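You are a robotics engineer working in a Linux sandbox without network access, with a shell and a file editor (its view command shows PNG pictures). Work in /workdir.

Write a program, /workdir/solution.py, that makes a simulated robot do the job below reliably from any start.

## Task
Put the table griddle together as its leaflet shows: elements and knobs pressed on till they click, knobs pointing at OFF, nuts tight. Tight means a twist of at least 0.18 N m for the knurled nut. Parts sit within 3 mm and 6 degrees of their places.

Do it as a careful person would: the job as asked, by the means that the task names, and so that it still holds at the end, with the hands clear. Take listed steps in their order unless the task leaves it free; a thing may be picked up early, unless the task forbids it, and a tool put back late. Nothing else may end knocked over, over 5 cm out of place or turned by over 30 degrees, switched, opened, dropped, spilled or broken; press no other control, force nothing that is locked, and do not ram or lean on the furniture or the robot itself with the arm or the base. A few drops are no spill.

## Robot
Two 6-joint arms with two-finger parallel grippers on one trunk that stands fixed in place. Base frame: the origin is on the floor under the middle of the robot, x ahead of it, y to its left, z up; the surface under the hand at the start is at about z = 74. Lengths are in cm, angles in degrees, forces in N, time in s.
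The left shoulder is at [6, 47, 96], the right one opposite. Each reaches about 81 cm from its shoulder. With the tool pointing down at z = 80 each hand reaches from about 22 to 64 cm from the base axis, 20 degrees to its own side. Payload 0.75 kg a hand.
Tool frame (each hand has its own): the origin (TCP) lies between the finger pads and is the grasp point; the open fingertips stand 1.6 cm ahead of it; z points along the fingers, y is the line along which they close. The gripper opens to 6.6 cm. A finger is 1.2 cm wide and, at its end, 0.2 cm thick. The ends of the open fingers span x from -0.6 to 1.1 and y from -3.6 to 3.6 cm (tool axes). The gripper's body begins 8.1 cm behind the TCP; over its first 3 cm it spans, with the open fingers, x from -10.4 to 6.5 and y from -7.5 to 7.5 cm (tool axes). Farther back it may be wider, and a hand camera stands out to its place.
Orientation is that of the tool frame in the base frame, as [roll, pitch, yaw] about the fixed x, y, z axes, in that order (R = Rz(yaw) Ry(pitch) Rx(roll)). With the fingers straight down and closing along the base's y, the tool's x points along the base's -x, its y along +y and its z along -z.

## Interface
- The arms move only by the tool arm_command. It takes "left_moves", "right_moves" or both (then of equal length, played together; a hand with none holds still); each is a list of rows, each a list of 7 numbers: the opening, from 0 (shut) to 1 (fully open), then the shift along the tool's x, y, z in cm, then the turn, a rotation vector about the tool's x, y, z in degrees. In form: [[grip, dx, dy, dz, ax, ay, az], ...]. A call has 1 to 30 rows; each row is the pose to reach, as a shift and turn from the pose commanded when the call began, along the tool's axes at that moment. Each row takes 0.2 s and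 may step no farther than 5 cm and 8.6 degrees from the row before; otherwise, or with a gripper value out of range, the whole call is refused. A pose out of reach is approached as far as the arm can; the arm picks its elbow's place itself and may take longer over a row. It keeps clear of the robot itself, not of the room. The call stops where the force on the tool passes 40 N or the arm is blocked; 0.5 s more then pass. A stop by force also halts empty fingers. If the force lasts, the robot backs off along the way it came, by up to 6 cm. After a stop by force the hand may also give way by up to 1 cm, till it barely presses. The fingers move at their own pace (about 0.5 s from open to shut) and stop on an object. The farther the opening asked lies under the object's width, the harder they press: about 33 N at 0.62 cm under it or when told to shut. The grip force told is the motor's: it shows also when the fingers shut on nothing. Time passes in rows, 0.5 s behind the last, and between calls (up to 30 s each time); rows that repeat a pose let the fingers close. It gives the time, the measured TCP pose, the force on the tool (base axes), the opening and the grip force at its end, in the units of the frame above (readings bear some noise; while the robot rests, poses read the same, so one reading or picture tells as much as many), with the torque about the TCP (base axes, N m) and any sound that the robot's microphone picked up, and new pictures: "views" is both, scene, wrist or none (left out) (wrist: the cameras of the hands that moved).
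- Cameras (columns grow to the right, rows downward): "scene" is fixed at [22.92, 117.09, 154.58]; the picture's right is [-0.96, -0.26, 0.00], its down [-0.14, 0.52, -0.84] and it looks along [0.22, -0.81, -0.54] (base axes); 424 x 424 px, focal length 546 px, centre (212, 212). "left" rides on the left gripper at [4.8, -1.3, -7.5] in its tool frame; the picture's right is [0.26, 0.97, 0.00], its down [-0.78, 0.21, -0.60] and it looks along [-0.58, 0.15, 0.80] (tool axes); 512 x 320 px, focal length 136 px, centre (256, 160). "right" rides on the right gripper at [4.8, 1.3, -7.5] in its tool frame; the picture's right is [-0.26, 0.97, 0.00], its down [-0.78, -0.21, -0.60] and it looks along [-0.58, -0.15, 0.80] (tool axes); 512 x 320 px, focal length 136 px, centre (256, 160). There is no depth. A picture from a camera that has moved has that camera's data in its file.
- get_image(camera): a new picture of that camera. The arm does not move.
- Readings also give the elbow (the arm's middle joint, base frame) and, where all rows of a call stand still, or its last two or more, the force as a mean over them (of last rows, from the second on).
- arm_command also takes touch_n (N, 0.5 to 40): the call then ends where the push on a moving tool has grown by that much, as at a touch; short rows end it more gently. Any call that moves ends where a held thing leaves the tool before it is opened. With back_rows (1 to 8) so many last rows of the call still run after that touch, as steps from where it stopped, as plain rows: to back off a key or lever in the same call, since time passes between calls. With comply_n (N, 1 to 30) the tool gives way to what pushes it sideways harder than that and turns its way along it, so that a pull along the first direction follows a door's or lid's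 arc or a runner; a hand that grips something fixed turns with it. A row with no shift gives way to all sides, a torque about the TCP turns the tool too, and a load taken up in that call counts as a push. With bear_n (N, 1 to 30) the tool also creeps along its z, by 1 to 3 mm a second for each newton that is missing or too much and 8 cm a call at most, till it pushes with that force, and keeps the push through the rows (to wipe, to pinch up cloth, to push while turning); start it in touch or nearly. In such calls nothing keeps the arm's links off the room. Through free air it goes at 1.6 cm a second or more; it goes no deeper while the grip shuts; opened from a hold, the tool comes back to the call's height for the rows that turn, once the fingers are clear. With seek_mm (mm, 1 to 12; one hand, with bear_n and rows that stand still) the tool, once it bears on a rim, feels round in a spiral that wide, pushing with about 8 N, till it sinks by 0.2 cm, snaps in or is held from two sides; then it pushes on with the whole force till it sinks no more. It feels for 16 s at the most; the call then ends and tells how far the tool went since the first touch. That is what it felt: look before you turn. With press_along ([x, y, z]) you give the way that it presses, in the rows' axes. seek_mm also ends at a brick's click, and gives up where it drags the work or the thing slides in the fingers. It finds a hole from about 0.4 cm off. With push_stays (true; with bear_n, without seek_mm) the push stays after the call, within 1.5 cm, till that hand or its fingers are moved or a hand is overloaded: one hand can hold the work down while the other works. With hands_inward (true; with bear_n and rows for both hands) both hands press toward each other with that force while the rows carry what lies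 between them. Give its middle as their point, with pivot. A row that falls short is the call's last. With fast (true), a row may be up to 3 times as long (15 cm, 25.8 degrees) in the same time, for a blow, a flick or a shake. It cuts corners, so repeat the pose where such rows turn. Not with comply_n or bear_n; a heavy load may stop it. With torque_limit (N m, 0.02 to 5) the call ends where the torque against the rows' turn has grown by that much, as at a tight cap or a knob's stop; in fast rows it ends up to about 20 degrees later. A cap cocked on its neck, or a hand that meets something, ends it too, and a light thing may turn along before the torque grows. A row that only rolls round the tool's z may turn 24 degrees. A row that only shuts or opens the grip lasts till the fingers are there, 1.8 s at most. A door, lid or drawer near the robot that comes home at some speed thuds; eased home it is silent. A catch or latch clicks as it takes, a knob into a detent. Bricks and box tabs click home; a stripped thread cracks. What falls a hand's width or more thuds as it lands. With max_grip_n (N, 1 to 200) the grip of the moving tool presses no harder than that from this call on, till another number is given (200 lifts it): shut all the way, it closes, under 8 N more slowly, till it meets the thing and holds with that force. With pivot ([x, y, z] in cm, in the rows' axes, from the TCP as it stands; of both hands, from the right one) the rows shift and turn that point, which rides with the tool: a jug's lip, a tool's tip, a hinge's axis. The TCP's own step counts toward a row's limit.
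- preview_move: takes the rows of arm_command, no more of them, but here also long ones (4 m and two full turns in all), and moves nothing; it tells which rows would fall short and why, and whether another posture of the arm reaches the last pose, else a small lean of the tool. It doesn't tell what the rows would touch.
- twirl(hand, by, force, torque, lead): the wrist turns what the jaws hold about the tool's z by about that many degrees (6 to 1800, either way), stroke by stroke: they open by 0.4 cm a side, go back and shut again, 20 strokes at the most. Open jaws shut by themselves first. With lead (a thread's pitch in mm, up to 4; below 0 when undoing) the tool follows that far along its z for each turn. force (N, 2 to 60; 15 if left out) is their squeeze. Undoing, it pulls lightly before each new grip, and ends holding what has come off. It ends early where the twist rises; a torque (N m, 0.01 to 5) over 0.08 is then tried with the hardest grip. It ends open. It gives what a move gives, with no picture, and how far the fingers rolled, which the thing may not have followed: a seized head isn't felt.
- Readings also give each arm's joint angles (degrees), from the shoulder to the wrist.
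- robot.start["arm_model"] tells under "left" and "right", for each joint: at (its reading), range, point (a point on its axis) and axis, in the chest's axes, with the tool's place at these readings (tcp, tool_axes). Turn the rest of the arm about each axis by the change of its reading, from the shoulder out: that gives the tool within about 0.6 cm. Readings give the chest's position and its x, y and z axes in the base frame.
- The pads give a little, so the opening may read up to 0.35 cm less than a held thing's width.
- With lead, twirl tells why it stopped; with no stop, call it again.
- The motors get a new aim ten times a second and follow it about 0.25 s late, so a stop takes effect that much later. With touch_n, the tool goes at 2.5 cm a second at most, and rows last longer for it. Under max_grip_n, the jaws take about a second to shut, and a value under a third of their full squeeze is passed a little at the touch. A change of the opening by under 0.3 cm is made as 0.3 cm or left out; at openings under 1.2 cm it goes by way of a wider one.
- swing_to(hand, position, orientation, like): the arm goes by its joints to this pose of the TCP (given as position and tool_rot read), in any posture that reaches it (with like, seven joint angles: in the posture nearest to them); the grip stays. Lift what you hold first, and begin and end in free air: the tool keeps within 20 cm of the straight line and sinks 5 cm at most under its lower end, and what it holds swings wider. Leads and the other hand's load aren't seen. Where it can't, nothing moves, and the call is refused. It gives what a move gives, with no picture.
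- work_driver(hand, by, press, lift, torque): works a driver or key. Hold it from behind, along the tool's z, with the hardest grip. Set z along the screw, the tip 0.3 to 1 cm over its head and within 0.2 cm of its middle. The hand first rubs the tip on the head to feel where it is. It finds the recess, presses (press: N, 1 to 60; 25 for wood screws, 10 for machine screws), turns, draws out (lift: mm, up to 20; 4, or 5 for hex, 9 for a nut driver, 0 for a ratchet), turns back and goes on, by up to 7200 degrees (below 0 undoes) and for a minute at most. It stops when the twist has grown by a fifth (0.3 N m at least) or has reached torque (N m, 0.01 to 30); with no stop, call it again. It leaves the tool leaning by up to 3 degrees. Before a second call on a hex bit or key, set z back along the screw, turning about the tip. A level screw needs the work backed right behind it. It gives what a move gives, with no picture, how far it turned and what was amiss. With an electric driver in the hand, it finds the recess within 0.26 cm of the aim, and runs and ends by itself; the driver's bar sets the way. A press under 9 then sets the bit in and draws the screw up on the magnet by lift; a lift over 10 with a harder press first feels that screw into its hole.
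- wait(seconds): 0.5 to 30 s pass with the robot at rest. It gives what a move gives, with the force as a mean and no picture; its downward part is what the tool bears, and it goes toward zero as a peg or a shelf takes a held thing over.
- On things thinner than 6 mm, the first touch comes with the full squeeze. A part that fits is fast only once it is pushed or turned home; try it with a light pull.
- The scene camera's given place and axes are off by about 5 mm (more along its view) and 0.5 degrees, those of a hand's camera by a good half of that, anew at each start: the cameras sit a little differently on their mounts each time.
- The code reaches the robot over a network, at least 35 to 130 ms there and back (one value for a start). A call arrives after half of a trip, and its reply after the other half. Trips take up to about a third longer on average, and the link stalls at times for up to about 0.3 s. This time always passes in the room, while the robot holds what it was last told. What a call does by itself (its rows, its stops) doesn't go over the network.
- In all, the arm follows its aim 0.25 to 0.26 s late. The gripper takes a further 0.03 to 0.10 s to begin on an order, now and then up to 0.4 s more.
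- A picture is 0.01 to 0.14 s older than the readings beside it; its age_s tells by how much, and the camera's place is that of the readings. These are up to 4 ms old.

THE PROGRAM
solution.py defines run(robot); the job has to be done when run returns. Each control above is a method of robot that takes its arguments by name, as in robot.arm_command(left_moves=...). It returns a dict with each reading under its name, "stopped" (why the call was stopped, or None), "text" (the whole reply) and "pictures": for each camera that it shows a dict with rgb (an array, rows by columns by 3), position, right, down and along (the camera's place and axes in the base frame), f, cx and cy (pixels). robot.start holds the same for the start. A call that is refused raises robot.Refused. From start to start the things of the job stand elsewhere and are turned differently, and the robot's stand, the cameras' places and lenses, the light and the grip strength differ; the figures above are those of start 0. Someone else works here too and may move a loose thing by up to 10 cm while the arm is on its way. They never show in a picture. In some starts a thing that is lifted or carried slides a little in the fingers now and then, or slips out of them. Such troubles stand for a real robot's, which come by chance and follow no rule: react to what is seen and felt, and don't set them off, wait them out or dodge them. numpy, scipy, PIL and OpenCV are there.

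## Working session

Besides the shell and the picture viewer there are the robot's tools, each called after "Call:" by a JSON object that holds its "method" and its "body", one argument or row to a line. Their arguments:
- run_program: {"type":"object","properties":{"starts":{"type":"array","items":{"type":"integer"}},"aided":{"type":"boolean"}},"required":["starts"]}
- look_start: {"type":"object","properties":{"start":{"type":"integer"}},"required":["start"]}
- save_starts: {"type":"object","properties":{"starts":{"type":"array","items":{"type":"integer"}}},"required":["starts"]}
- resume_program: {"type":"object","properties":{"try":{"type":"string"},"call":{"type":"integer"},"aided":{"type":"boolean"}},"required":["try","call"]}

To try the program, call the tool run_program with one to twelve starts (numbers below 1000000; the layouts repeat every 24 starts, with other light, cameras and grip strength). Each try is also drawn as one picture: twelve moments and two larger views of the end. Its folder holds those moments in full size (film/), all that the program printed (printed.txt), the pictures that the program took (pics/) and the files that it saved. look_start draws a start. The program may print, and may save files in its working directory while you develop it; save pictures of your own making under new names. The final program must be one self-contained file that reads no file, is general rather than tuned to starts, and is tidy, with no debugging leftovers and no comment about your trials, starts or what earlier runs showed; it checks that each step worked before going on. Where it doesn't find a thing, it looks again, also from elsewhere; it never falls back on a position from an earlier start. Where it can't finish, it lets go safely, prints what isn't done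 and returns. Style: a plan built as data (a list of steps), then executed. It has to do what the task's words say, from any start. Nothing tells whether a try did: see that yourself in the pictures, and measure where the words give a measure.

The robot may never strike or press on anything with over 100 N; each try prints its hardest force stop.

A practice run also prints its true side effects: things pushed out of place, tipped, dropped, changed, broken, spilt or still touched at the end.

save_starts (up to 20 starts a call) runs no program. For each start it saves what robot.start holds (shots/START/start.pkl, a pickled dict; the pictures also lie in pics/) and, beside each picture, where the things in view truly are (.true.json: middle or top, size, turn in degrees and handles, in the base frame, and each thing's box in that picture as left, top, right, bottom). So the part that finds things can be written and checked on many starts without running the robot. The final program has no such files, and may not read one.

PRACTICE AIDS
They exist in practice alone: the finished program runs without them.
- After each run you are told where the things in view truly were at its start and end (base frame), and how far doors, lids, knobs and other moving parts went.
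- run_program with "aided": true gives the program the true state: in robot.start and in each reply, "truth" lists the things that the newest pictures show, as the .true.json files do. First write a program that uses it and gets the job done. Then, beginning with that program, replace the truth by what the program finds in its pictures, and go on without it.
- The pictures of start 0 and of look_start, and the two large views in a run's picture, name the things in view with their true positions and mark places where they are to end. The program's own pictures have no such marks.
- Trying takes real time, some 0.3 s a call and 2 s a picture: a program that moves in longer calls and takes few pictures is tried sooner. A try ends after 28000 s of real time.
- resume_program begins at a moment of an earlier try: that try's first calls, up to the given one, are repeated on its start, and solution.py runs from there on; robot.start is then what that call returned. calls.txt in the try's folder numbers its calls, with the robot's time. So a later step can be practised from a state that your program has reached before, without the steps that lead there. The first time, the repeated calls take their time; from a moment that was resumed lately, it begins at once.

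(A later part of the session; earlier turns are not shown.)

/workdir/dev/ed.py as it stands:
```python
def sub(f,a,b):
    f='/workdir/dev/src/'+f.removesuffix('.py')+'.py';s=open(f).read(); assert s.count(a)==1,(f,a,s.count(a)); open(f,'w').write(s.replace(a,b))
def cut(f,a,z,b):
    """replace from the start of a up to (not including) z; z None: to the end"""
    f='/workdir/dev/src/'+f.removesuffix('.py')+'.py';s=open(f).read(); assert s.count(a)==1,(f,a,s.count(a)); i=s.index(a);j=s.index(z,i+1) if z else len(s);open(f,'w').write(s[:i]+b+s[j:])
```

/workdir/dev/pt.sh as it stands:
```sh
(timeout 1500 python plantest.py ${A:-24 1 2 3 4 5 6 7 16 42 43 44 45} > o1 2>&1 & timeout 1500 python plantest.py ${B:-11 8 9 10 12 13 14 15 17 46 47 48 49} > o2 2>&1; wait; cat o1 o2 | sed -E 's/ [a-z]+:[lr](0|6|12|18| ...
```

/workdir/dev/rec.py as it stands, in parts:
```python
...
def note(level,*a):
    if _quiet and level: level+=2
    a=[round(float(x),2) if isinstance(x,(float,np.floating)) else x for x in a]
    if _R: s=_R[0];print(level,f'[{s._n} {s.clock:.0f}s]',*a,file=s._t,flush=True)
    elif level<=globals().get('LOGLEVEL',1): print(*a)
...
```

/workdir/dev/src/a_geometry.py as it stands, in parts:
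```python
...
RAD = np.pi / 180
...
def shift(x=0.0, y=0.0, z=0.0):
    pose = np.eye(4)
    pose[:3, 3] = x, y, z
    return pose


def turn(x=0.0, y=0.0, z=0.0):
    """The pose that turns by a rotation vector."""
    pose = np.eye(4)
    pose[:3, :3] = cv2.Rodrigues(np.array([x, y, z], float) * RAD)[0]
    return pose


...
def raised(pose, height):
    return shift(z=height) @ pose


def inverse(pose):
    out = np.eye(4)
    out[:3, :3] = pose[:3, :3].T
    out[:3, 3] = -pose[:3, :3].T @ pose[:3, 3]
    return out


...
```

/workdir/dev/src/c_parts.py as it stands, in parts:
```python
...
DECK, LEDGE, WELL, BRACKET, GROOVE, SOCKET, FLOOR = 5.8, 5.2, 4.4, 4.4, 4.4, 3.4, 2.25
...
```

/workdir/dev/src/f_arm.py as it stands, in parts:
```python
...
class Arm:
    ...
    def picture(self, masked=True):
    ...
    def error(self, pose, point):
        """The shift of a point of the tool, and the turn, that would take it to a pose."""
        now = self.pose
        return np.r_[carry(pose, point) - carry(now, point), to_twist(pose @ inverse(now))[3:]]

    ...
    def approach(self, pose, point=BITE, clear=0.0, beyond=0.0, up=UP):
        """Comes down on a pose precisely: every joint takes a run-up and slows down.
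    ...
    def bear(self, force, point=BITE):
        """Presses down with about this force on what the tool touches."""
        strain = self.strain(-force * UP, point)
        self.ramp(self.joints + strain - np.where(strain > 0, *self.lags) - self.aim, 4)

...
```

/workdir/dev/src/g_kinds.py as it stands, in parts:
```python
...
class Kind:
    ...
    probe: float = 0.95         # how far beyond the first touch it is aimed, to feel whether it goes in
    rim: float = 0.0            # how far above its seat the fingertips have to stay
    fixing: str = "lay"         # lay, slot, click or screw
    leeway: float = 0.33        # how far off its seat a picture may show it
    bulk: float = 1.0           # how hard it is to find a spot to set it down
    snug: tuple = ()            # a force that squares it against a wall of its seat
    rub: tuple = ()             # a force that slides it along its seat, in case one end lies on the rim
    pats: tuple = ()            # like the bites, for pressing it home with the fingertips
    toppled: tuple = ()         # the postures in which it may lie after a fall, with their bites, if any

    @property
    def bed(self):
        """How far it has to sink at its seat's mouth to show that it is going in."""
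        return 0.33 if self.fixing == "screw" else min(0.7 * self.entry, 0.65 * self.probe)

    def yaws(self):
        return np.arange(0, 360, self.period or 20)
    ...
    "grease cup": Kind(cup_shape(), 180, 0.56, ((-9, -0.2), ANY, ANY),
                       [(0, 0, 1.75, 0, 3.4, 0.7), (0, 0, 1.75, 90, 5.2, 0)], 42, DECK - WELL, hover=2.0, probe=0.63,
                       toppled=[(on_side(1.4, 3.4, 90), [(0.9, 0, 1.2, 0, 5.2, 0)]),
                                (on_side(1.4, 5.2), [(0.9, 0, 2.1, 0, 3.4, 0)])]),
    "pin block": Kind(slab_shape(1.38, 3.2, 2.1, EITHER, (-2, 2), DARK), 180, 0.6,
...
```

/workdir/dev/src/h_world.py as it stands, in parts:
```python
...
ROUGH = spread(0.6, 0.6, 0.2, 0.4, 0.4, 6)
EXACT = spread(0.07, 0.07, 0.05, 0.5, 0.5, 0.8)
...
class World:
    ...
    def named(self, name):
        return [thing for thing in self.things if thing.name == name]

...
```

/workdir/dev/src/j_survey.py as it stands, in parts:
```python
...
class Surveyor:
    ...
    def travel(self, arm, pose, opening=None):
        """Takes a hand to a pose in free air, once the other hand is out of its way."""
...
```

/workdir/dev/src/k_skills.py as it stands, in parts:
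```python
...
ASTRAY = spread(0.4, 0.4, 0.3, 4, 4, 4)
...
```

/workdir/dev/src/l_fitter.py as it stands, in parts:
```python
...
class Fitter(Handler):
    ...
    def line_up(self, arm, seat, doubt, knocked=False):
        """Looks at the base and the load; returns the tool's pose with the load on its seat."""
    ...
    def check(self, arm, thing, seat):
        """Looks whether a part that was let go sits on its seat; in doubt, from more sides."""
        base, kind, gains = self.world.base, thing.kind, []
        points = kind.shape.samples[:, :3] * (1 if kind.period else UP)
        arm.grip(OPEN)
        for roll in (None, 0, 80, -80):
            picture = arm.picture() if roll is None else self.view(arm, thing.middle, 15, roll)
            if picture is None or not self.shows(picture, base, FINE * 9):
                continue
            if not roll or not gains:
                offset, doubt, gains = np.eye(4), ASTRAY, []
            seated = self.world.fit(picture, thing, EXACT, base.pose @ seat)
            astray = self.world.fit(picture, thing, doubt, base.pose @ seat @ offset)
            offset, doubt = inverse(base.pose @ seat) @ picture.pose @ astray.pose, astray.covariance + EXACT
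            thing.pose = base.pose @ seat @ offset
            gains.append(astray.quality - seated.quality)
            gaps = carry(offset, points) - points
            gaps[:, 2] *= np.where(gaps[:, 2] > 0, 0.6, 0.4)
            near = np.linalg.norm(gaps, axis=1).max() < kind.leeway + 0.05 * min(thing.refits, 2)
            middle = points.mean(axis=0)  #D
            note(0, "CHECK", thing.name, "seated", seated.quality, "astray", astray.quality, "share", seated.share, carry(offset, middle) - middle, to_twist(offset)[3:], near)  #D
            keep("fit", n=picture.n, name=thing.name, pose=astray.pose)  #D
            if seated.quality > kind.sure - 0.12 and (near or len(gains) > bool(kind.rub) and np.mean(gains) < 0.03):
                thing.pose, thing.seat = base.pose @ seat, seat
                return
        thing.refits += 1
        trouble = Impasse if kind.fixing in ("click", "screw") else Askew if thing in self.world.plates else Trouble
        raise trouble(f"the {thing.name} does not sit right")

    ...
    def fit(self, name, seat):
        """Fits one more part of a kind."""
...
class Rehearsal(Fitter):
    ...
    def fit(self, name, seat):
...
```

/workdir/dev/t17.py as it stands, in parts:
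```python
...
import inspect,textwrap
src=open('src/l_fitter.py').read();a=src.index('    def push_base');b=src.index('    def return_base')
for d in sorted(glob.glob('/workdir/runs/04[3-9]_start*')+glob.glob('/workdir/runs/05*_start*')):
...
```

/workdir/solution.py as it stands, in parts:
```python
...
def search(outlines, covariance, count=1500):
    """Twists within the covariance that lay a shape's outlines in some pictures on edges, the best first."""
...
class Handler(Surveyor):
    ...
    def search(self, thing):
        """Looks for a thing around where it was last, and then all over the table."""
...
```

```bash
cd /workdir/dev; sed -n '/CHECK grease/,$p' /workdir/runs/046_start114/log.txt | grep -v "^3" | cut -c1-200 | head -30; echo; sed -n '/== step 19/,/== step 20/p' /workdir/runs/047_start114/log.txt | grep "^[01]" | cut -c1-150 | head -50; grep -n "def judge_slanted" -A26 src/h_world.py; sed -n 1,50p src/h_world.py
```

```text
0 [908 1794s] CHECK grease cup seated 0.33 astray 0.48 share 0.74 [-0.11 -0.11 -0.33] [-1.76  3.58  4.98] False
2 [910 1798s] measure base q 0.71 share 0.16 surprise 0.75 [ 0.06  0.09  0.02 -0.63  0.49 -0.08] sd [0.03 0.03 0.03 0.22 0.38 0.08]
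0 [910 1798s] CHECK grease cup seated 0.33 astray 0.53 share 0.76 [-0.    0.45  0.47] [-13.06  -2.07  -0.22] False
2 [912 1802s] measure base q 0.81 share 0.19 surprise 0.92 [ 0.    0.13  0.18 -0.83 -0.08  0.11] sd [0.02 0.02 0.03 0.21 0.13 0.08]
0 [912 1802s] CHECK grease cup seated 0.46 astray 0.53 share 0.96 [0.06 0.26 0.4 ] [-13.05  -0.86   0.45] False
2 [914 1808s] measure base q 0.7 share 0.14 surprise 0.43 [-0.09 -0.12  0.07 -0.15 -0.03  0.05] sd [0.03 0.03 0.03 0.2  0.3  0.09]
0 [914 1808s] CHECK grease cup seated 0.39 astray 0.52 share 1.0 [0.02 0.29 0.32] [-14.11  -0.14  -0.18] False
0 [914 1808s] TROUBLE the grease cup does not sit right
2 [924 1828s] candidates grease cup [(0.08, 47.2, -24.8), (0.05, 46.8, -26.3), (0.13, 39.2, -24.9), (0.2, 46.8, -24.9), (0.28, 55.6, -18.9), (0.2, 72.5, -26.6), (0.07, 46.7, -30.1)]
2 [924 1828s] candidates grease cup [(0.07, 56.0, -33.5), (0.07, 31.4, -4.5), (0.21, 28.7, -34.5), (0.25, 72.3, -27.8), (0.27, 40.4, -25.2), (0.12, 45.4, -24.7), (0.2, 51.4, -24.0)]
2 [924 1828s] candidates grease cup [(0.07, 44.6, -24.1), (0.15, 42.0, -24.1), (0.24, 72.1, -27.6), (0.35, 26.2, -13.8), (0.07, 44.9, -30.8), (0.2, 34.7, -34.9), (0.05, 31.5, -5.1)]
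2 [924 1828s] candidates grease cup [(0.23, 33.6, -19.1), (0.06, 30.4, -5.5), (0.38, 30.5, -18.9)]
2 [924 1828s] candidates grease cup [(0.41, 34.7, -18.7)]
2 [924 1828s] candidates grease cup [(0.46, 31.7, -19.7), (0.26, 31.3, 0.9), (0.3, 37.5, -21.2), (0.18, 37.9, 3.4), (0.1, 44.9, -4.1), (0.09, 45.2, 0.1), (0.09, 46.7, -2.2)]
2 [924 1828s] candidates grease cup [(0.32, 42.3, -24.8), (0.26, 33.2, -19.1), (0.4, 38.6, -24.2), (0.28, 30.8, 0.9), (0.23, 32.1, -3.4), (0.08, 37.7, 6.1), (0.1, 30.6, -7.1)]
2 [924 1828s] candidates grease cup [(0.21, 42.0, -26.1), (0.33, 38.4, -25.6), (0.43, 34.7, -19.0), (0.22, 44.9, -25.3), (0.1, 31.8, -7.1), (0.17, 47.3, -25.9), (0.39, 48.3, -18.8)]
2 [924 1828s] candidates grease cup [(0.28, 41.6, -25.7), (0.11, 44.3, -24.4), (0.33, 31.4, -19.4), (0.18, 44.9, -25.2), (0.11, 31.6, -6.5), (0.22, 30.7, 1.9), (0.24, 32.0, -1.8)]
2 [924 1828s] candidates grease cup [(0.32, 41.2, -24.5), (0.4, 38.4, -24.3), (0.38, 33.5, -19.0), (0.37, 48.4, -18.7), (0.22, 31.8, -4.4), (0.3, 37.2, 6.1), (0.05, 46.2, 5.4)]
2 [924 1828s] candidates grease cup [(0.35, 40.8, -25.7), (0.39, 34.6, -19.0), (0.39, 38.0, -25.0), (0.14, 31.8, -9.0), (0.13, 45.0, 0.7), (0.11, 45.6, 0.4), (0.4, 31.8, -24.8)]
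2 [924 1828s] candidates grease cup [(0.14, 43.8, -22.5), (0.27, 40.3, -25.2), (0.16, 40.5, -22.9), (0.06, 48.2, 9.0), (0.37, 36.6, -24.3), (0.51, 44.7, -20.1), (0.15, 31.4, -6.4)]
1 [930 1853s] examine [(0.32, 46.9, -19.4, 82.4, 90), (0.26, 48.2, -18.9, 82.4, 59), (0.2, 49.4, -20.4, 80.1, 90), (0.19, 48.8, -19.9, 80.5, 87), (0.15, 49.1, -18.8, 81.5, 0), (0.19, 47.0, -18.7, 82.6
1 [936 1869s] examine [(0.42, 33.4, -20.0, 78.7, 90), (0.48, 33.4, -19.3, 79.8, 89), (0.63, 32.7, -19.0, 80.1, 90), (0.51, 32.1, -19.1, 80.0, 146), (0.62, 32.8, -19.0, 78.0, 90), (0.52, 33.1, -19.0, 7
0 [936 1869s] FOUND grease cup [ 34.41 -18.97  80.11] 90.15 
1 [936 1869s] choose 0.05 [(inf, None), (18.5, 'right')]
0 [936 1869s] pick grease cup right [ 34.42 -18.97  80.1 ] lean 54.0 skew None opening 5.8 [ 63.59  17.48 129.4  -69.09  36.19 122.02]
2 [938 1885s] measure grease cup q 0.45 share 0.63 surprise 2.12 [-0.02 -0.27  0.98 -0.04 -0.22 -0.06] sd [0.03 0.04 0.04 0.36 0.61 0.37]
0 [938 1885s] TROUBLE the grease cup is not seen where it should be
2 [944 1895s] candidates grease cup [(0.21, 46.8, -24.9), (0.37, 54.4, -17.9), (0.2, 35.5, -40.1), (0.36, 46.5, -24.9), (0.13, 49.1, -41.0), (0.25, 30.2, 0.2), (0.22, 40.4, -25.9)]
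2 [944 1895s] candidates grease cup [(0.2, 28.9, -35.1), (0.28, 30.3, -28.1), (0.3, 54.5, -30.7), (0.24, 35.5, -41.3), (0.47, 52.6, -18.4), (0.36, 67.2, -23.9), (0.12, 50.4, -25.9)]
2 [944 1895s] candidates grease cup [(0.35, 83.4, -17.2), (0.2, 34.4, -36.6), (0.23, 43.8, -25.1), (0.11, 49.1, -42.5), (0.31, 33.2, -34.8), (0.16, 34.8, -41.9), (0.19, 82.5, -9.7)]

0 [861 0s] == step 19 cpu 1.61
1 [861 0s] choose 0.05 [(1.3, 'right')]
0 [861 0s] pick grease cup right [ 62.64 -27.22  74.  ] lean 18.0 skew None opening 6.5 [ 24.81  58.21  52.08 -19.81  64.22  71.04]
1 [868 1704s] gripped 5.08 of 5.2 [ 0.02  0.02 -0.    0.09  0.23 -0.04]
1 [875 1718s] peck 0 offset [0. 0.] at [ 0.14  0.    1.04  0.22 -0.02 -0.17] sunk 0.36 of 0.41
1 [878 1725s] peck 1 offset [-0.05  0.05] at [ 0.05  0.14  1.21  0.13 -0.2   0.32] sunk 0.19 of 0.39
1 [879 1728s] peck 2 offset [ 0.01 -0.1 ] at [ 0.2  -0.2   1.19 -0.26 -0.47 -0.11] sunk 0.21 of 0.37
1 [880 1731s] peck 3 offset [0.08 0.1 ] at [ 0.09  0.03  1.18 -0.16 -0.19  0.13] sunk 0.22 of 0.35
1 [881 1735s] peck 4 offset [-0.14 -0.03] at [-0.12 -0.03  1.16 -0.07 -0.36 -0.05] sunk 0.24 of 0.33
1 [883 1737s] SLID False 0.53 0.56 1.34 [-0.14  0.02  0.08  0.07  6.79 -0.41] knocked
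1 [884 1741s] peck 5 offset [ 0.14 -0.09] at [ 0.18 -0.1   1.13 -0.11 -0.2   0.37] sunk 0.27 of 0.31
1 [887 1748s] peck 6 offset [-0.05  0.17] at [-0.11  0.29  1.22  0.14 -0.23 -0.09] sunk 0.18 of 0.29
1 [888 1751s] peck 7 offset [-0.09 -0.17] at [ 0.   -0.12  1.21  0.23 -0.52 -0.26] sunk 0.19 of 0.29
1 [889 1754s] peck 8 offset [0.19 0.07] at [ 0.08  0.1   1.18  0.15 -0.16  0.01] sunk 0.22 of 0.28
1 [890 1757s] peck 9 offset [-0.2   0.08] at [-0.13  0.07  1.22  0.04 -0.5  -0.23] sunk 0.18 of 0.28
1 [893 1764s] peck 10 offset [ 0.1  -0.21] at [ 0.04 -0.32  1.17 -0.01 -0.13 -0.18] sunk 0.23 of 0.27
1 [894 1767s] peck 11 offset [0.07 0.23] at [-0.    0.26  1.15  0.07 -0.11 -0.14] sunk 0.25 of 0.26
1 [895 1770s] peck 12 offset [-0.22 -0.13] at [-0.2  -0.04  1.18  0.07 -0.48 -0.15] sunk 0.22 of 0.26
1 [896 1774s] peck 13 offset [ 0.25 -0.06] at [ 0.21 -0.11  1.14 -0.1  -0.25  0.18] sunk 0.26 of 0.25
1 [897 1774s] SLID True 0.53 0.6 1.41 [-0.08  0.   -0.05 -0.98  4.53 -0.23] knocked
1 [897 1774s] second look True [ 0.06 -0.08  1.09]
1 [899 1780s] sink 3 [ 0.07  0.   -0.28 -0.08  3.53  0.81] drop 0 [-3.1 -3.3 10.1]
0 [904 1785s] CHECK grease cup seated 0.74 astray 0.78 share 0.75 [-0.01  0.13 -0.26] [-0.44 -0.07  0.76] True
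0 [904 1785s] == step 20 cpu 5.72
210:    def judge_slanted(self, pictures, thing):
211-        """Refines a guess for a thing that may lie at any slant, in all pictures at once."""
212-        shape, results = thing.kind.shape, [(0.0, thing.pose)]
213-        middle = shift(*shape.samples[:, :3].mean(axis=0))
214-        doubt = moved_spread(middle, spread(0.9, 0.9, 0.9, 12, 12, 12))
215-        for lean in itertools.product((0, -28, 28), repeat=2) if pictures else ():
216-            pose = results[0][1] @ middle @ turn(*lean) @ inverse(middle)
217-            for scale in (1, 0.4, 0.15):
218-                outlines = [Outline(picture, shape, inverse(picture.pose) @ pose, (), True) for picture in pictures]
219-                outlines = [outline for outline in outlines if outline.share > 0.2]
220-                pose = pose @ from_twist(search(outlines, doubt * scale ** 2)[0]) if outlines else pose
221-            results.append((np.mean([self.fit(picture, thing, EXACT, pose).evidence for picture in pictures]), pose))
222-        quality, thing.pose = max(results, key=lambda result: result[0])
223-        return quality * self.credit(pictures, thing)
224-
225-    def candidates(self, view, name, count, posture, fallen=False):
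226-        """Things of a kind that a top view shows outside the known ones, with their quality."""
227-        kind, found = KINDS[name], []
228-        span = 90 if "plate" in name else 360 if tilt_of(posture) else kind.period
229-        on_table = posture[2, 3] < FLOOR
230-        known = [other for other in self.things[fallen:] if other.seat is None] if on_table else self.named(name)
231-        if fallen and kind.bulk < 2:
232-            known = [other for other in known if other not in self.plates]
233-        for pose, _ in itertools.islice(view.guesses(kind.shape, span, posture), 300):
234-            sure = [thing for quality, thing in found if quality > kind.sure]
235-            if len(found) >= (count + 1 if len(sure) >= count else count + 6):
236-                break
# --------------------------------------------------------------------------------------
# What is known about the table and the things on it.
# --------------------------------------------------------------------------------------

ROUGH = spread(0.6, 0.6, 0.2, 0.4, 0.4, 6)
EXACT = spread(0.07, 0.07, 0.05, 0.5, 0.5, 0.8)


@dataclass(eq=False)
class Thing:
    name: str
    pose: np.ndarray
    seat: np.ndarray = None     # its pose in the base's frame, once it is fitted
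    home: np.ndarray = None     # where it stood before it was moved out of the way
    refits: int = 0             # how often it was seen off its seat
    # How it is raised and tilted from standing on the table; None while that is not known.
    posture: np.ndarray = field(default_factory=shift)

    @property
    def kind(self):
        return KINDS[self.name]

    @property
    def points(self):
        return carry(self.pose, self.kind.shape.samples[:, :3])

    @property
    def middle(self):
        return carry(self.pose, self.kind.shape.samples[:, :3].mean(axis=0))

    @property
    def lie(self):
        """Which of its kind's postures it is nearest to."""
        return int(np.argmax([posture[2, :3] @ self.pose[2, :3] for posture in self.kind.postures()]))

    @property
    def resting_pose(self):
        if self.posture is None:
            return self.pose
        level = self.pose @ inverse(self.posture)
        return flat_pose(*level[:2, 3], TABLE, yaw_of(level)) @ self.posture

    def covers(self, points, margin):
        """Whether points lie over the thing's outline, grown by a margin."""
        outline = self.kind.shape.samples[:, :2]
        inside = carry(inverse(self.pose), points)[..., :2]
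        return ((inside > outline.min(axis=0) - margin)
                & (inside < outline.max(axis=0) + margin)).all(axis=-1)
```

```bash
cd /workdir/dev; cp /workdir/solution.py /workdir/dev/final_051.py; rm -rf src_bak9; cp -r src src_bak9; sed -n 82,100p src/g_kinds.py; cat build.py; grep "== step [23] " /workdir/runs/050_start1{44,40,43}/log.txt /workdir/runs/048_start125/log.txt /workdir/runs/046_start114/log.txt
```

```text
def on_side(middle, height, yaw=0):
    """The posture of a thing that lies with its top toward x. Middle is how far up it the origin is put."""
    return shift(-middle, 0, height / 2) @ turn(y=90) @ turn(z=yaw)


def rest_shape():
    shape = slab_shape(3.5, 0.7, 1.17, step=0.2)
    shape.samples[shape.samples[:, 2] > 1.16, 7] = LIT
    return shape


def plate_kind(ribbed):
    return Kind(plate_shape(ribbed), 360, 0.58, ((-9, -0.1), ANY, ANY),
                [(0, -5.69, 0.95, 0, 0.6, 0)], 42, DECK - LEDGE, leeway=0.28, bulk=6, snug=(0, -6, 0))


def guard_kind(half):
"""build.py: dev build with logging; build.py final: tidy build; build.py x.py: dev build + experiment"""
import sys,glob,re
src='\n\n'.join(open(f).read() for f in sorted(glob.glob('/workdir/dev/src/[a-z]_*.py')))
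if sys.argv[1:]==['final']: src=''.join(l for l in src.splitlines(True) if not l.rstrip().endswith('#D'))
else: src+='\n\n'+open('/workdir/dev/rec.py').read()+''.join('\n'+(open(a).read() if a.endswith('.py') else a+'\n') for a in sys.argv[1:])
compile(src,'s','exec');open('/workdir/solution.py','w').write(src);print(src.count('\n'),'lines')
/workdir/runs/050_start144/log.txt:0 [194 341s] == step 2 cpu 53.2
/workdir/runs/050_start144/log.txt:0 [220 392s] == step 3 cpu 55.05
/workdir/runs/050_start140/log.txt:0 [246 421s] == step 2 cpu 55.05
/workdir/runs/050_start140/log.txt:0 [269 466s] == step 3 cpu 56.54
/workdir/runs/050_start143/log.txt:0 [239 403s] == step 2 cpu 61.5
/workdir/runs/050_start143/log.txt:0 [262 444s] == step 3 cpu 63.18
/workdir/runs/048_start125/log.txt:0 [74 102s] == step 2 cpu 52.99
/workdir/runs/048_start125/log.txt:0 [98 179s] == step 3 cpu 54.96
/workdir/runs/046_start114/log.txt:0 [255 444s] == step 2 cpu 59.35
/workdir/runs/046_start114/log.txt:0 [279 491s] == step 3 cpu 60.87
```

```bash
cd /workdir/dev; cat > e.py <<'E'
from ed import *
sub('g_kinds','''    toppled: tuple = ()  ''','''    cocked: tuple = ()          # the poses in which it may stick in its seat, with one edge on the rim
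    toppled: tuple = ()  ''')
sub('g_kinds','''def rest_shape():''','''def on_rim(half, depth, yaw):
    """The pose of a box in a well, with one of its lower edges on the rim and the other on the bottom."""
    edge = turn(z=yaw) @ shift(-half)
    return edge @ shift(-0.2, 0, depth) @ turn(y=np.arcsin(depth / half / 2) / RAD) @ inverse(edge)


def rest_shape():''')
sub('g_kinds','''hover=2.0, probe=0.63,
''','''hover=2.0, probe=0.63,
                       cocked=[on_rim(1.7 if yaw % 180 else 2.6, DECK - WELL, yaw) for yaw in range(0, 360, 90)],
''')
sub('l_fitter','''            offset, doubt = inverse(base.pose @ seat) @ picture.pose @ astray.pose, astray.covariance + EXACT
''','''            cocked = max([astray] + [self.world.fit(picture, thing, ASTRAY, base.pose @ seat @ pose)
                                     for pose in kind.cocked], key=lambda fit: fit.quality)
            if cocked.quality > max(astray.quality, seated.quality) + 0.05:
                astray = cocked
            offset, doubt = inverse(base.pose @ seat) @ picture.pose @ astray.pose, astray.covariance + EXACT
''')
sub('l_fitter','''        trouble = Impasse if kind.fixing in ("click", "screw") else Askew if thing in self.world.plates else Trouble
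''','''        known = thing in self.world.plates or kind.cocked and gains and astray.quality > kind.sure - 0.05
        trouble = Impasse if kind.fixing in ("click", "screw") else Askew if known else Trouble
''')
E
python e.py
cat > x_cup.py <<'E'
def bench(fitter,sign):
    cup=fitter.world.named("grease cup")[0];seat=shift(9.99,-7.045,WELL)
    if cup.seat is not None: cup.seat=None;cup.posture=None;cup.refits=0
    def feel_in(arm,seat):
        del fitter.feel_in
        base,kind=fitter.world.base,cup.kind
        fitter.travel(arm, raised(base.pose @ seat, kind.entry + 2) @ inverse(arm.held))
        goal = fitter.line_up(arm, seat, ROUGH * 0.5)
        arm.approach(shift(*base.pose[:3,1]*0.27*sign) @ raised(goal, kind.entry), arm.held[:3,3], 0.3, 1.0)
        arm.bear(5)
        note(0,"BENCH tipped",-arm.error(goal,arm.held[:3,3]),arm.force)
        return goal
    def sink(arm,goal): del fitter.sink
    fitter.feel_in,fitter.sink=feel_in,sink
    fitter.fit("grease cup",seat)
def make_plan(base): return [("x",None,())]+[("bench",bench,(s,)) for s in (-1,1)]
def checkpoint(*a): note(0,"== step")
E
python build.py "RESUME='/workdir/runs/046_start114/state_2.pkl'" x_cup.py; grep "base moved" /workdir/runs/046_start114/log.txt
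```

```text
3162 lines
0 [255 444s] base moved [43.99 -0.08 74.05] -65.22
0 [404 731s] base moved [39.12 -9.02 74.08] -89.46
```

Call:
{"method": "resume_program", "body": {
  "try": "046_start114",
  "call": 255
}}

```text
start 114: the program ran to its end; ended at 627 s after 94 calls; force stops 0; side effects: tg pin block was pushed out of place; picture: runs/052_start114/film.png
truly, at the start (base frame, cm): griddle base middle [55.4, 1.0, 77.5], turned -91.0 degrees; long splash guard middle [45.4, -34.3, 77.7], turned 0.0 degrees; grease cup middle [39.4, 7.8, 75.4], turned -100.0 degrees; ceramic rest middle [68.1, -34.1, 74.6], turned -165.0 degrees; ribbed plate middle [39.4, 27.2, 75.3], turned -82.0 degrees; lock pin middle [28.8, 20.9, 75.5], turned -101.0 degrees; side handle middle [36.9, 38.3, 74.7], turned -83.0 degrees; short splash guard middle [37.7, -37.5, 77.7], turned 0.0 degrees; ceramic rest middle [67.0, -20.0, 74.6], turned -3.0 degrees; flat plate middle [54.8, 27.0, 75.3], turned -89.0 degrees; lock pin middle [37.6, -12.5, 75.5], turned 67.0 degrees; side handle middle [59.9, 38.4, 74.7], turned -89.0 degrees; short splash guard middle [53.1, -37.6, 77.7], turned 0.0 degrees; heating element middle [38.4, -23.1, 74.7], turned -83.0 degrees; knurled nut middle [69.7, 40.4, 74.6], turned -9.0 degrees; heating element middle [52.4, -24.2, 74.7], turned -77.0 degrees
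truly, at the end (base frame, cm): griddle base middle [43.7, -0.3, 77.5], turned -66.0 degrees; long splash guard middle [45.4, -34.3, 77.7], turned 0.0 degrees; grease cup middle [41.3, -12.4, 79.8], turned 114.0 degrees; ceramic rest middle [68.1, -34.1, 74.6], turned -165.0 degrees; ribbed plate middle [39.4, 27.2, 75.3], turned -82.0 degrees; lock pin middle [28.8, 20.9, 75.5], turned -101.0 degrees; side handle middle [36.9, 38.3, 74.7], turned -83.0 degrees; short splash guard middle [37.7, -37.5, 77.7], turned 0.0 degrees; ceramic rest middle [67.0, -20.0, 74.6], turned -3.0 degrees; flat plate middle [54.8, 27.0, 75.3], turned -89.0 degrees; lock pin middle [30.9, -27.6, 75.5], turned -33.0 degrees; side handle middle [59.9, 38.4, 74.7], turned -89.0 degrees; short splash guard middle [53.1, -37.6, 77.7], turned 0.0 degrees; heating element middle [38.4, -23.1, 74.7], turned -83.0 degrees; knurled nut middle [69.7, 40.4, 74.6], turned -9.0 degrees; heating element middle [52.4, -24.2, 74.7], turned -77.0 degrees
Trying again: the grease cup does not sit right
Trying again: the grease cup does not sit right
```

```bash
cd /workdir/dev; grep -v "^3" /workdir/runs/052_start114/log.txt | grep -v "candidates\|measure base" | sed 's/ sd .*//' | cut -c1-150 | head -90
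```

```text
0 [255 0s] == step
1 [255 0s] choose 0.02 [(1.2, 'right')]
0 [255 0s] pick grease cup right [ 62.64 -27.22  74.  ] lean 18.0 skew None opening 6.5 [ 24.81  58.21  52.08 -19.81  64.22  71.04]
2 [257 448s] measure grease cup q 0.78 share 1.0 surprise 0.72 [ 0.07  0.02 -0.11  0.17 -0.03 -0.09]
2 [259 451s] measure grease cup q 0.77 share 1.0 surprise 1.02 [ 0.04  0.01 -0.11  0.09 -0.11 -0.13]
1 [261 456s] gripped 5.08 of 5.2 [ 0.22  0.03  0.04 -0.05  0.1  -0.08]
2 [263 458s] measure grease cup q 0.69 share 0.78 surprise 1.15 [ 0.03  0.1   0.05  0.28 -0.11 -0.14]
2 [265 463s] measure grease cup q 0.71 share 0.78 surprise 1.08 [ 0.02  0.11  0.04  0.56 -0.11 -0.17]
0 [267 469s] BENCH tipped [-0.01 -0.08  1.02  0.03 -0.25  0.36] [ 1.9  1.4 11. ]
0 [272 474s] CHECK grease cup seated 0.41 astray 0.7 share 0.76 [-0.02  0.28  0.44] [-26.62   0.94   0.26] False
0 [274 477s] CHECK grease cup seated 0.48 astray 0.73 share 0.76 [-0.02  0.24  0.22] [-29.     0.11   0.61] False
0 [276 481s] CHECK grease cup seated 0.4 astray 0.68 share 1.0 [-0.03  0.2   0.3 ] [-29.4    0.39   0.94] False
0 [278 488s] CHECK grease cup seated 0.42 astray 0.73 share 1.0 [-0.03  0.17  0.3 ] [-29.48   0.13   0.42] False
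0 [278 488s] TROUBLE the grease cup does not sit right
1 [278 488s] choose 0.02 [(1.1, 'right')]
0 [278 488s] pick grease cup right [ 41.18 -12.13  78.87] lean 6.0 skew None opening 6.5 [ 41.72  61.    39.34   5.   103.79  18.06]
2 [280 491s] measure grease cup q 0.69 share 0.84 surprise 0.43 [ 0.1   0.11 -0.06  1.63 -0.3   0.01]
2 [282 494s] measure grease cup q 0.72 share 0.83 surprise 1.28 [ 0.01 -0.07  0.14  0.09 -0.1   0.29]
1 [285 505s] gripped 5.09 of 5.2 [ 0.02  0.1  -0.27 -0.28 -0.13  0.1 ]
2 [287 507s] measure grease cup q 0.75 share 0.78 surprise 1.66 [ 0.02 -0.09  0.08 -0.74  0.23 -0.88]
2 [289 510s] measure grease cup q 0.71 share 0.79 surprise 1.69 [ 0.01 -0.12  0.08 -0.47  0.27 -0.56]
2 [291 513s] measure grease cup q 0.72 share 0.78 surprise 1.73 [ 0.01 -0.13  0.08 -0.48  0.25 -0.58]
1 [292 517s] peck 0 offset [0. 0.] at [ 0.08 -0.22  1.19 -0.31  0.18 -0.41] sunk 0.21 of 0.41
1 [293 520s] peck 1 offset [-0.05  0.05] at [ 0.05 -0.05  0.6  -0.26  0.29 -0.02] sunk 0.8 of 0.39
1 [295 525s] sink 3 [ 0.12  0.06  0.29 -0.32  0.15  0.06] drop 0 [ 1.1 -0.8 10.7]
1 [297 530s] sink 3.5 [ 0.07  0.03  0.28 -0.57  0.46  0.47] drop 0 [-2.2 -2.1 16.1]
1 [299 534s] sink 5 [ 0.08 -0.03  0.27 -0.78  0.71  0.08] drop 0 [ 0.1 -0.9 13.8]
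0 [304 540s] CHECK grease cup seated 0.69 astray 0.71 share 0.75 [ 0.08 -0.04 -0.17] [-1.53 -0.36 -0.14] True
0 [304 540s] == step
1 [304 540s] choose 0.02 [(0.0, 'right')]
0 [304 540s] pick grease cup right [ 41.8  -11.94  78.39] lean 0.0 skew None opening 6.5 [44.63 39.69 77.62 -1.98 64.91 21.49]
2 [306 542s] measure grease cup q 0.73 share 0.74 surprise 0.95 [ 0.1  -0.14 -0.14 -2.7  -0.6  -0.06]
2 [308 544s] measure grease cup q 0.73 share 0.74 surprise 0.84 [ 0.05  0.02  0.04  0.27  0.04 -0.07]
1 [310 550s] gripped 5.09 of 5.2 [-0.11 -0.06 -0.14 -0.08 -0.37  0.02]
2 [312 552s] measure grease cup q 0.65 share 0.77 surprise 1.63 [-0.04 -0.02  0.01 -0.14  0.93  0.69]
2 [314 554s] measure grease cup q 0.72 share 0.79 surprise 1.63 [-0.02  0.11 -0.06  1.64  0.61  0.36]
0 [316 560s] BENCH tipped [ 0.35  0.04  1.21 -0.21 -0.06 -0.38] [-4.9 -3.1 10.5]
0 [321 565s] CHECK grease cup seated 0.38 astray 0.68 share 0.75 [0.13 0.36 1.18] [-0.7  -0.18 -0.44] False
0 [323 568s] CHECK grease cup seated 0.4 astray 0.84 share 0.76 [0.12 0.3  1.17] [ 1.73 -0.19 -0.4 ] False
0 [325 572s] CHECK grease cup seated 0.55 astray 0.81 share 1.0 [0.1  0.32 1.14] [ 1.58  0.35 -0.42] False
0 [327 578s] CHECK grease cup seated 0.54 astray 0.72 share 1.0 [0.05 0.33 1.25] [ 1.54 -0.8  -0.51] False
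0 [327 578s] TROUBLE the grease cup does not sit right
1 [327 578s] choose 0.33 [(0.9, 'right')]
0 [327 578s] pick grease cup right [ 42.16 -11.8   79.59] lean 12.0 skew None opening 6.5 [  47.1    30.77   92.74  -10.23   46.05 -150.47]
2 [330 588s] measure grease cup q 0.77 share 0.83 surprise 1.36 [ 0.12 -0.07  0.03 -5.39 -0.29  0.23]
2 [332 590s] measure grease cup q 0.79 share 0.82 surprise 0.95 [-0.01 -0.02  0.02  0.29  0.21  0.16]
1 [334 596s] gripped 5.09 of 5.2 [ 0.05 -0.09 -0.15  0.16  0.19  0.06]
2 [336 598s] measure grease cup q 0.77 share 0.8 surprise 2.7 [-0.06  0.14  0.02  4.33  0.72 -0.33]
2 [338 605s] measure grease cup q 0.74 share 0.8 surprise 2.0 [-0.04  0.14  0.04  3.19  0.31 -0.01]
2 [340 608s] measure grease cup q 0.74 share 0.8 surprise 1.99 [-0.04  0.14  0.04  3.2   0.34 -0.05]
1 [341 612s] peck 0 offset [0. 0.] at [ 0.01 -0.08  0.83 -0.04  0.26 -0.1 ] sunk 0.57 of 0.41
1 [343 617s] sink 3 [ 0.04 -0.06 -0.21 -0.39  0.52  0.42] drop 0 [-2.2 -1.8  6.8]
0 [348 622s] CHECK grease cup seated 0.69 astray 0.69 share 0.74 [-0.02  0.05 -0.14] [-0.52 -0.86 -0.11] True
0 [348 622s] == all done, cpu 12.34
```

```bash
cd /workdir/dev; cat > t21.py <<'E'
import glob,re,collections,numpy as np
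acc=collections.defaultdict(list)
for d in sorted(glob.glob('/workdir/runs/04[3-9]_start*')+glob.glob('/workdir/runs/050_start*')):
    last=None
    for l in open(d+'/log.txt'):
        m=re.search(r'\[(\d+) \d+s\] CHECK ([a-z ]+) seated ([\d.]+) astray ([\d.]+) share [\d.]+ (.*)',l)
        if m: last=m
        if 'TROUBLE' in l or 'STOPPED' in l: last=None
        if '== step' in l and last: acc[last[2]].append((max(float(last[3]),float(last[4])),float(last[3]),d[-3:],last[1],last[5]));last=None
for k,v in acc.items():
    v.sort();print(k,len(v),np.percentile([x[0] for x in v],[5,25,50]).round(2))
    for x in v[:3]: print('    ',*x)
E
python t21.py; python build.py final; python lint.py; A="4" B="11" sh pt.sh; diff final_051.py /workdir/solution.py
```

```text
ceramic rest 90 [0.78 0.83 0.85]
     0.74 0.74 138 321 [0.08 0.05 0.08] [0.73 1.09 0.24] True
     0.76 0.76 138 268 [-0.12  0.2   0.1 ] [-8.77  0.04  1.94] False
     0.77 0.59 121 333 [-0.12 -0.01 -0.18] [-5.27  0.92  0.35] True
heating element 88 [0.67 0.74 0.8 ]
     0.65 0.65 106 365 [-0.03 -0.05 -0.06] [-0.7  -0.14 -0.2 ] True
     0.65 0.65 107 398 [-0.01  0.09 -0.02] [-0.14 -0.5  -0.11] True
     0.66 0.66 138 367 [ 0.02  0.08 -0.03] [ 0.03 -0.12  0.35] True
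ribbed plate 44 [0.69 0.76 0.78]
     0.65 0.64 107 457 [0.05 0.05 0.06] [-0.45  0.61  0.64] True
     0.68 0.66 145 358 [0.07 0.08 0.12] [-0.85  0.81 -0.05] True
     0.69 0.67 108 430 [-0.11  0.06  0.1 ] [-0.69 -0.26  0.07] True
flat plate 44 [0.71 0.77 0.79]
     0.65 0.63 117 399 [-0.33  0.04  0.23] [-1.52 -0.34 -0.32] False
     0.68 0.68 137 612 [-0.    0.08  0.03] [-0.4  -0.23 -0.42] True
     0.71 0.71 129 393 [-0.05 -0.05  0.07] [ 0.41 -0.65 -0.  ] True
lock pin 86 [0.59 0.64 0.71]
     0.56 0.53 102 459 [-0.07 -0.05  0.2 ] [ 1.62 -1.33  2.72] True
     0.58 0.57 117 440 [-0.04  0.01  0.12] [ 0.85  1.61 -2.26] True
     0.59 0.58 130 745 [ 0.04 -0.05  0.17] [ 0.49 -0.71 -0.68] True
side handle 84 [0.64 0.69 0.72]
     0.59 0.53 111 448 [-0.05  0.08  0.05] [ 0.01  4.83 -0.69] True
     0.62 0.47 121 556 [ 0.19  0.09 -0.39] [ 0.14 -1.5  -0.56] True
     0.63 0.63 124 522 [ 0.02 -0.02  0.16] [-2.6  -6.   -0.97] False
knurled nut 84 [0.7  0.77 0.8 ]
     0.66 0.66 120 739 [0.03 0.   0.08] [0.03 0.34 0.21] True
     0.68 0.66 114 784 [ 0.1  -0.02  0.19] [ 1.27 -1.97  1.05] True
     0.7 0.67 139 805 [ 0.11 -0.02  0.21] [ 0.79 -1.41  0.75] True
short guard 84 [0.65 0.74 0.78]
     0.59 0.58 138 997 [ 0.05 -0.01  0.57] [-0.6   1.63  0.  ] True
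     0.6 0.58 144 777 [-0.38 -0.    0.21] [-0.57 -6.46  0.65] True
     0.61 0.54 110 851 [0.22 0.04 0.71] [-2.11 -2.38 -0.2 ] True
long guard 41 [0.44 0.51 0.57]
     0.41 0.4 106 866 [-0.1   0.55  0.39] [-3.27 -2.17 -1.36] True
     0.43 0.43 139 911 [-0.    0.65  0.48] [-1.05 -0.42  0.98] True
     0.44 0.41 138 1024 [0.42 0.07 0.16] [-0.68  7.82 -0.24] False
grease cup 41 [0.69 0.73 0.75]
     0.67 0.67 148 1084 [ 0.02 -0.06 -0.21] [-6.23 -1.21 -0.57] True
     0.69 0.69 101 767 [-0.03  0.14  0.15] [6.92 4.94 1.31] False
     0.69 0.69 127 914 [-0.03  0.1  -0.09] [ 0.36 -1.59  0.36] True
knob 120 [0.67 0.73 0.77]
     0.63 0.61 111 873 [-0.03 -0.07 -0.18] [ 1.15 -0.26  0.21] True
     0.64 0.62 138 1122 [-0.05 -0.19 -0.1 ] [ 1.62 -0.9  -1.71] True
     0.65 0.64 130 1270 [-0.02 -0.05 -0.16] [0.02 0.32 0.03] True
3001 lines
long []
unused globals ['run']
unused local review {'point'}
stored only set()
['print("Trying again:", trouble)', 'print("Trying again:", trouble)', 'print("Trying again:", trouble)', 'print(f"Stopped, because {trouble}. Not done:", "; ".join(step[0] for step in plan))']
 1 4 (52,10,-92) cpu 35 picks 31 BASE2(39,3,-65) heati:r36 BASE2(34,-6,-90) knurl:l30->(37,-8^) BASE2(55,3,-80) 
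 1 11 (58,6,-88) cpu 33 picks 33 BASE2(44,4,-110) BASE2(39,-9,-90) flat:l36 side:l36s->(41,-15^) knurl:l30->(46,15) knurl:l36->(39,-10^) greas:r30s->(40,-16^) BASE2(61,1,-76) 
1268a1269
>     cocked: tuple = ()          # the poses in which it may stick in its seat, with one edge on the rim
1306a1308,1313
> def on_rim(half, depth, yaw):
>     """The pose of a box in a well, with one of its lower edges on the rim and the other on the bottom."""
>     edge = turn(z=yaw) @ shift(-half)
>     return edge @ shift(-0.2, 0, depth) @ turn(y=np.arcsin(depth / half / 2) / RAD) @ inverse(edge)
> 
> 
1337a1345
>                        cocked=[on_rim(1.7 if yaw % 180 else 2.6, DECK - WELL, yaw) for yaw in range(0, 360, 90)],
2857a2866,2869
>             cocked = max([astray] + [self.world.fit(picture, thing, ASTRAY, base.pose @ seat @ pose)
>                                      for pose in kind.cocked], key=lambda fit: fit.quality)
>             if cocked.quality > max(astray.quality, seated.quality) + 0.05:
>                 astray = cocked
2868c2880,2881
<         trouble = Impasse if kind.fixing in ("click", "screw") else Askew if thing in self.world.plates else Trouble
---
>         known = thing in self.world.plates or kind.cocked and gains and astray.quality > kind.sure - 0.05
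>         trouble = Impasse if kind.fixing in ("click", "screw") else Askew if known else Trouble
```

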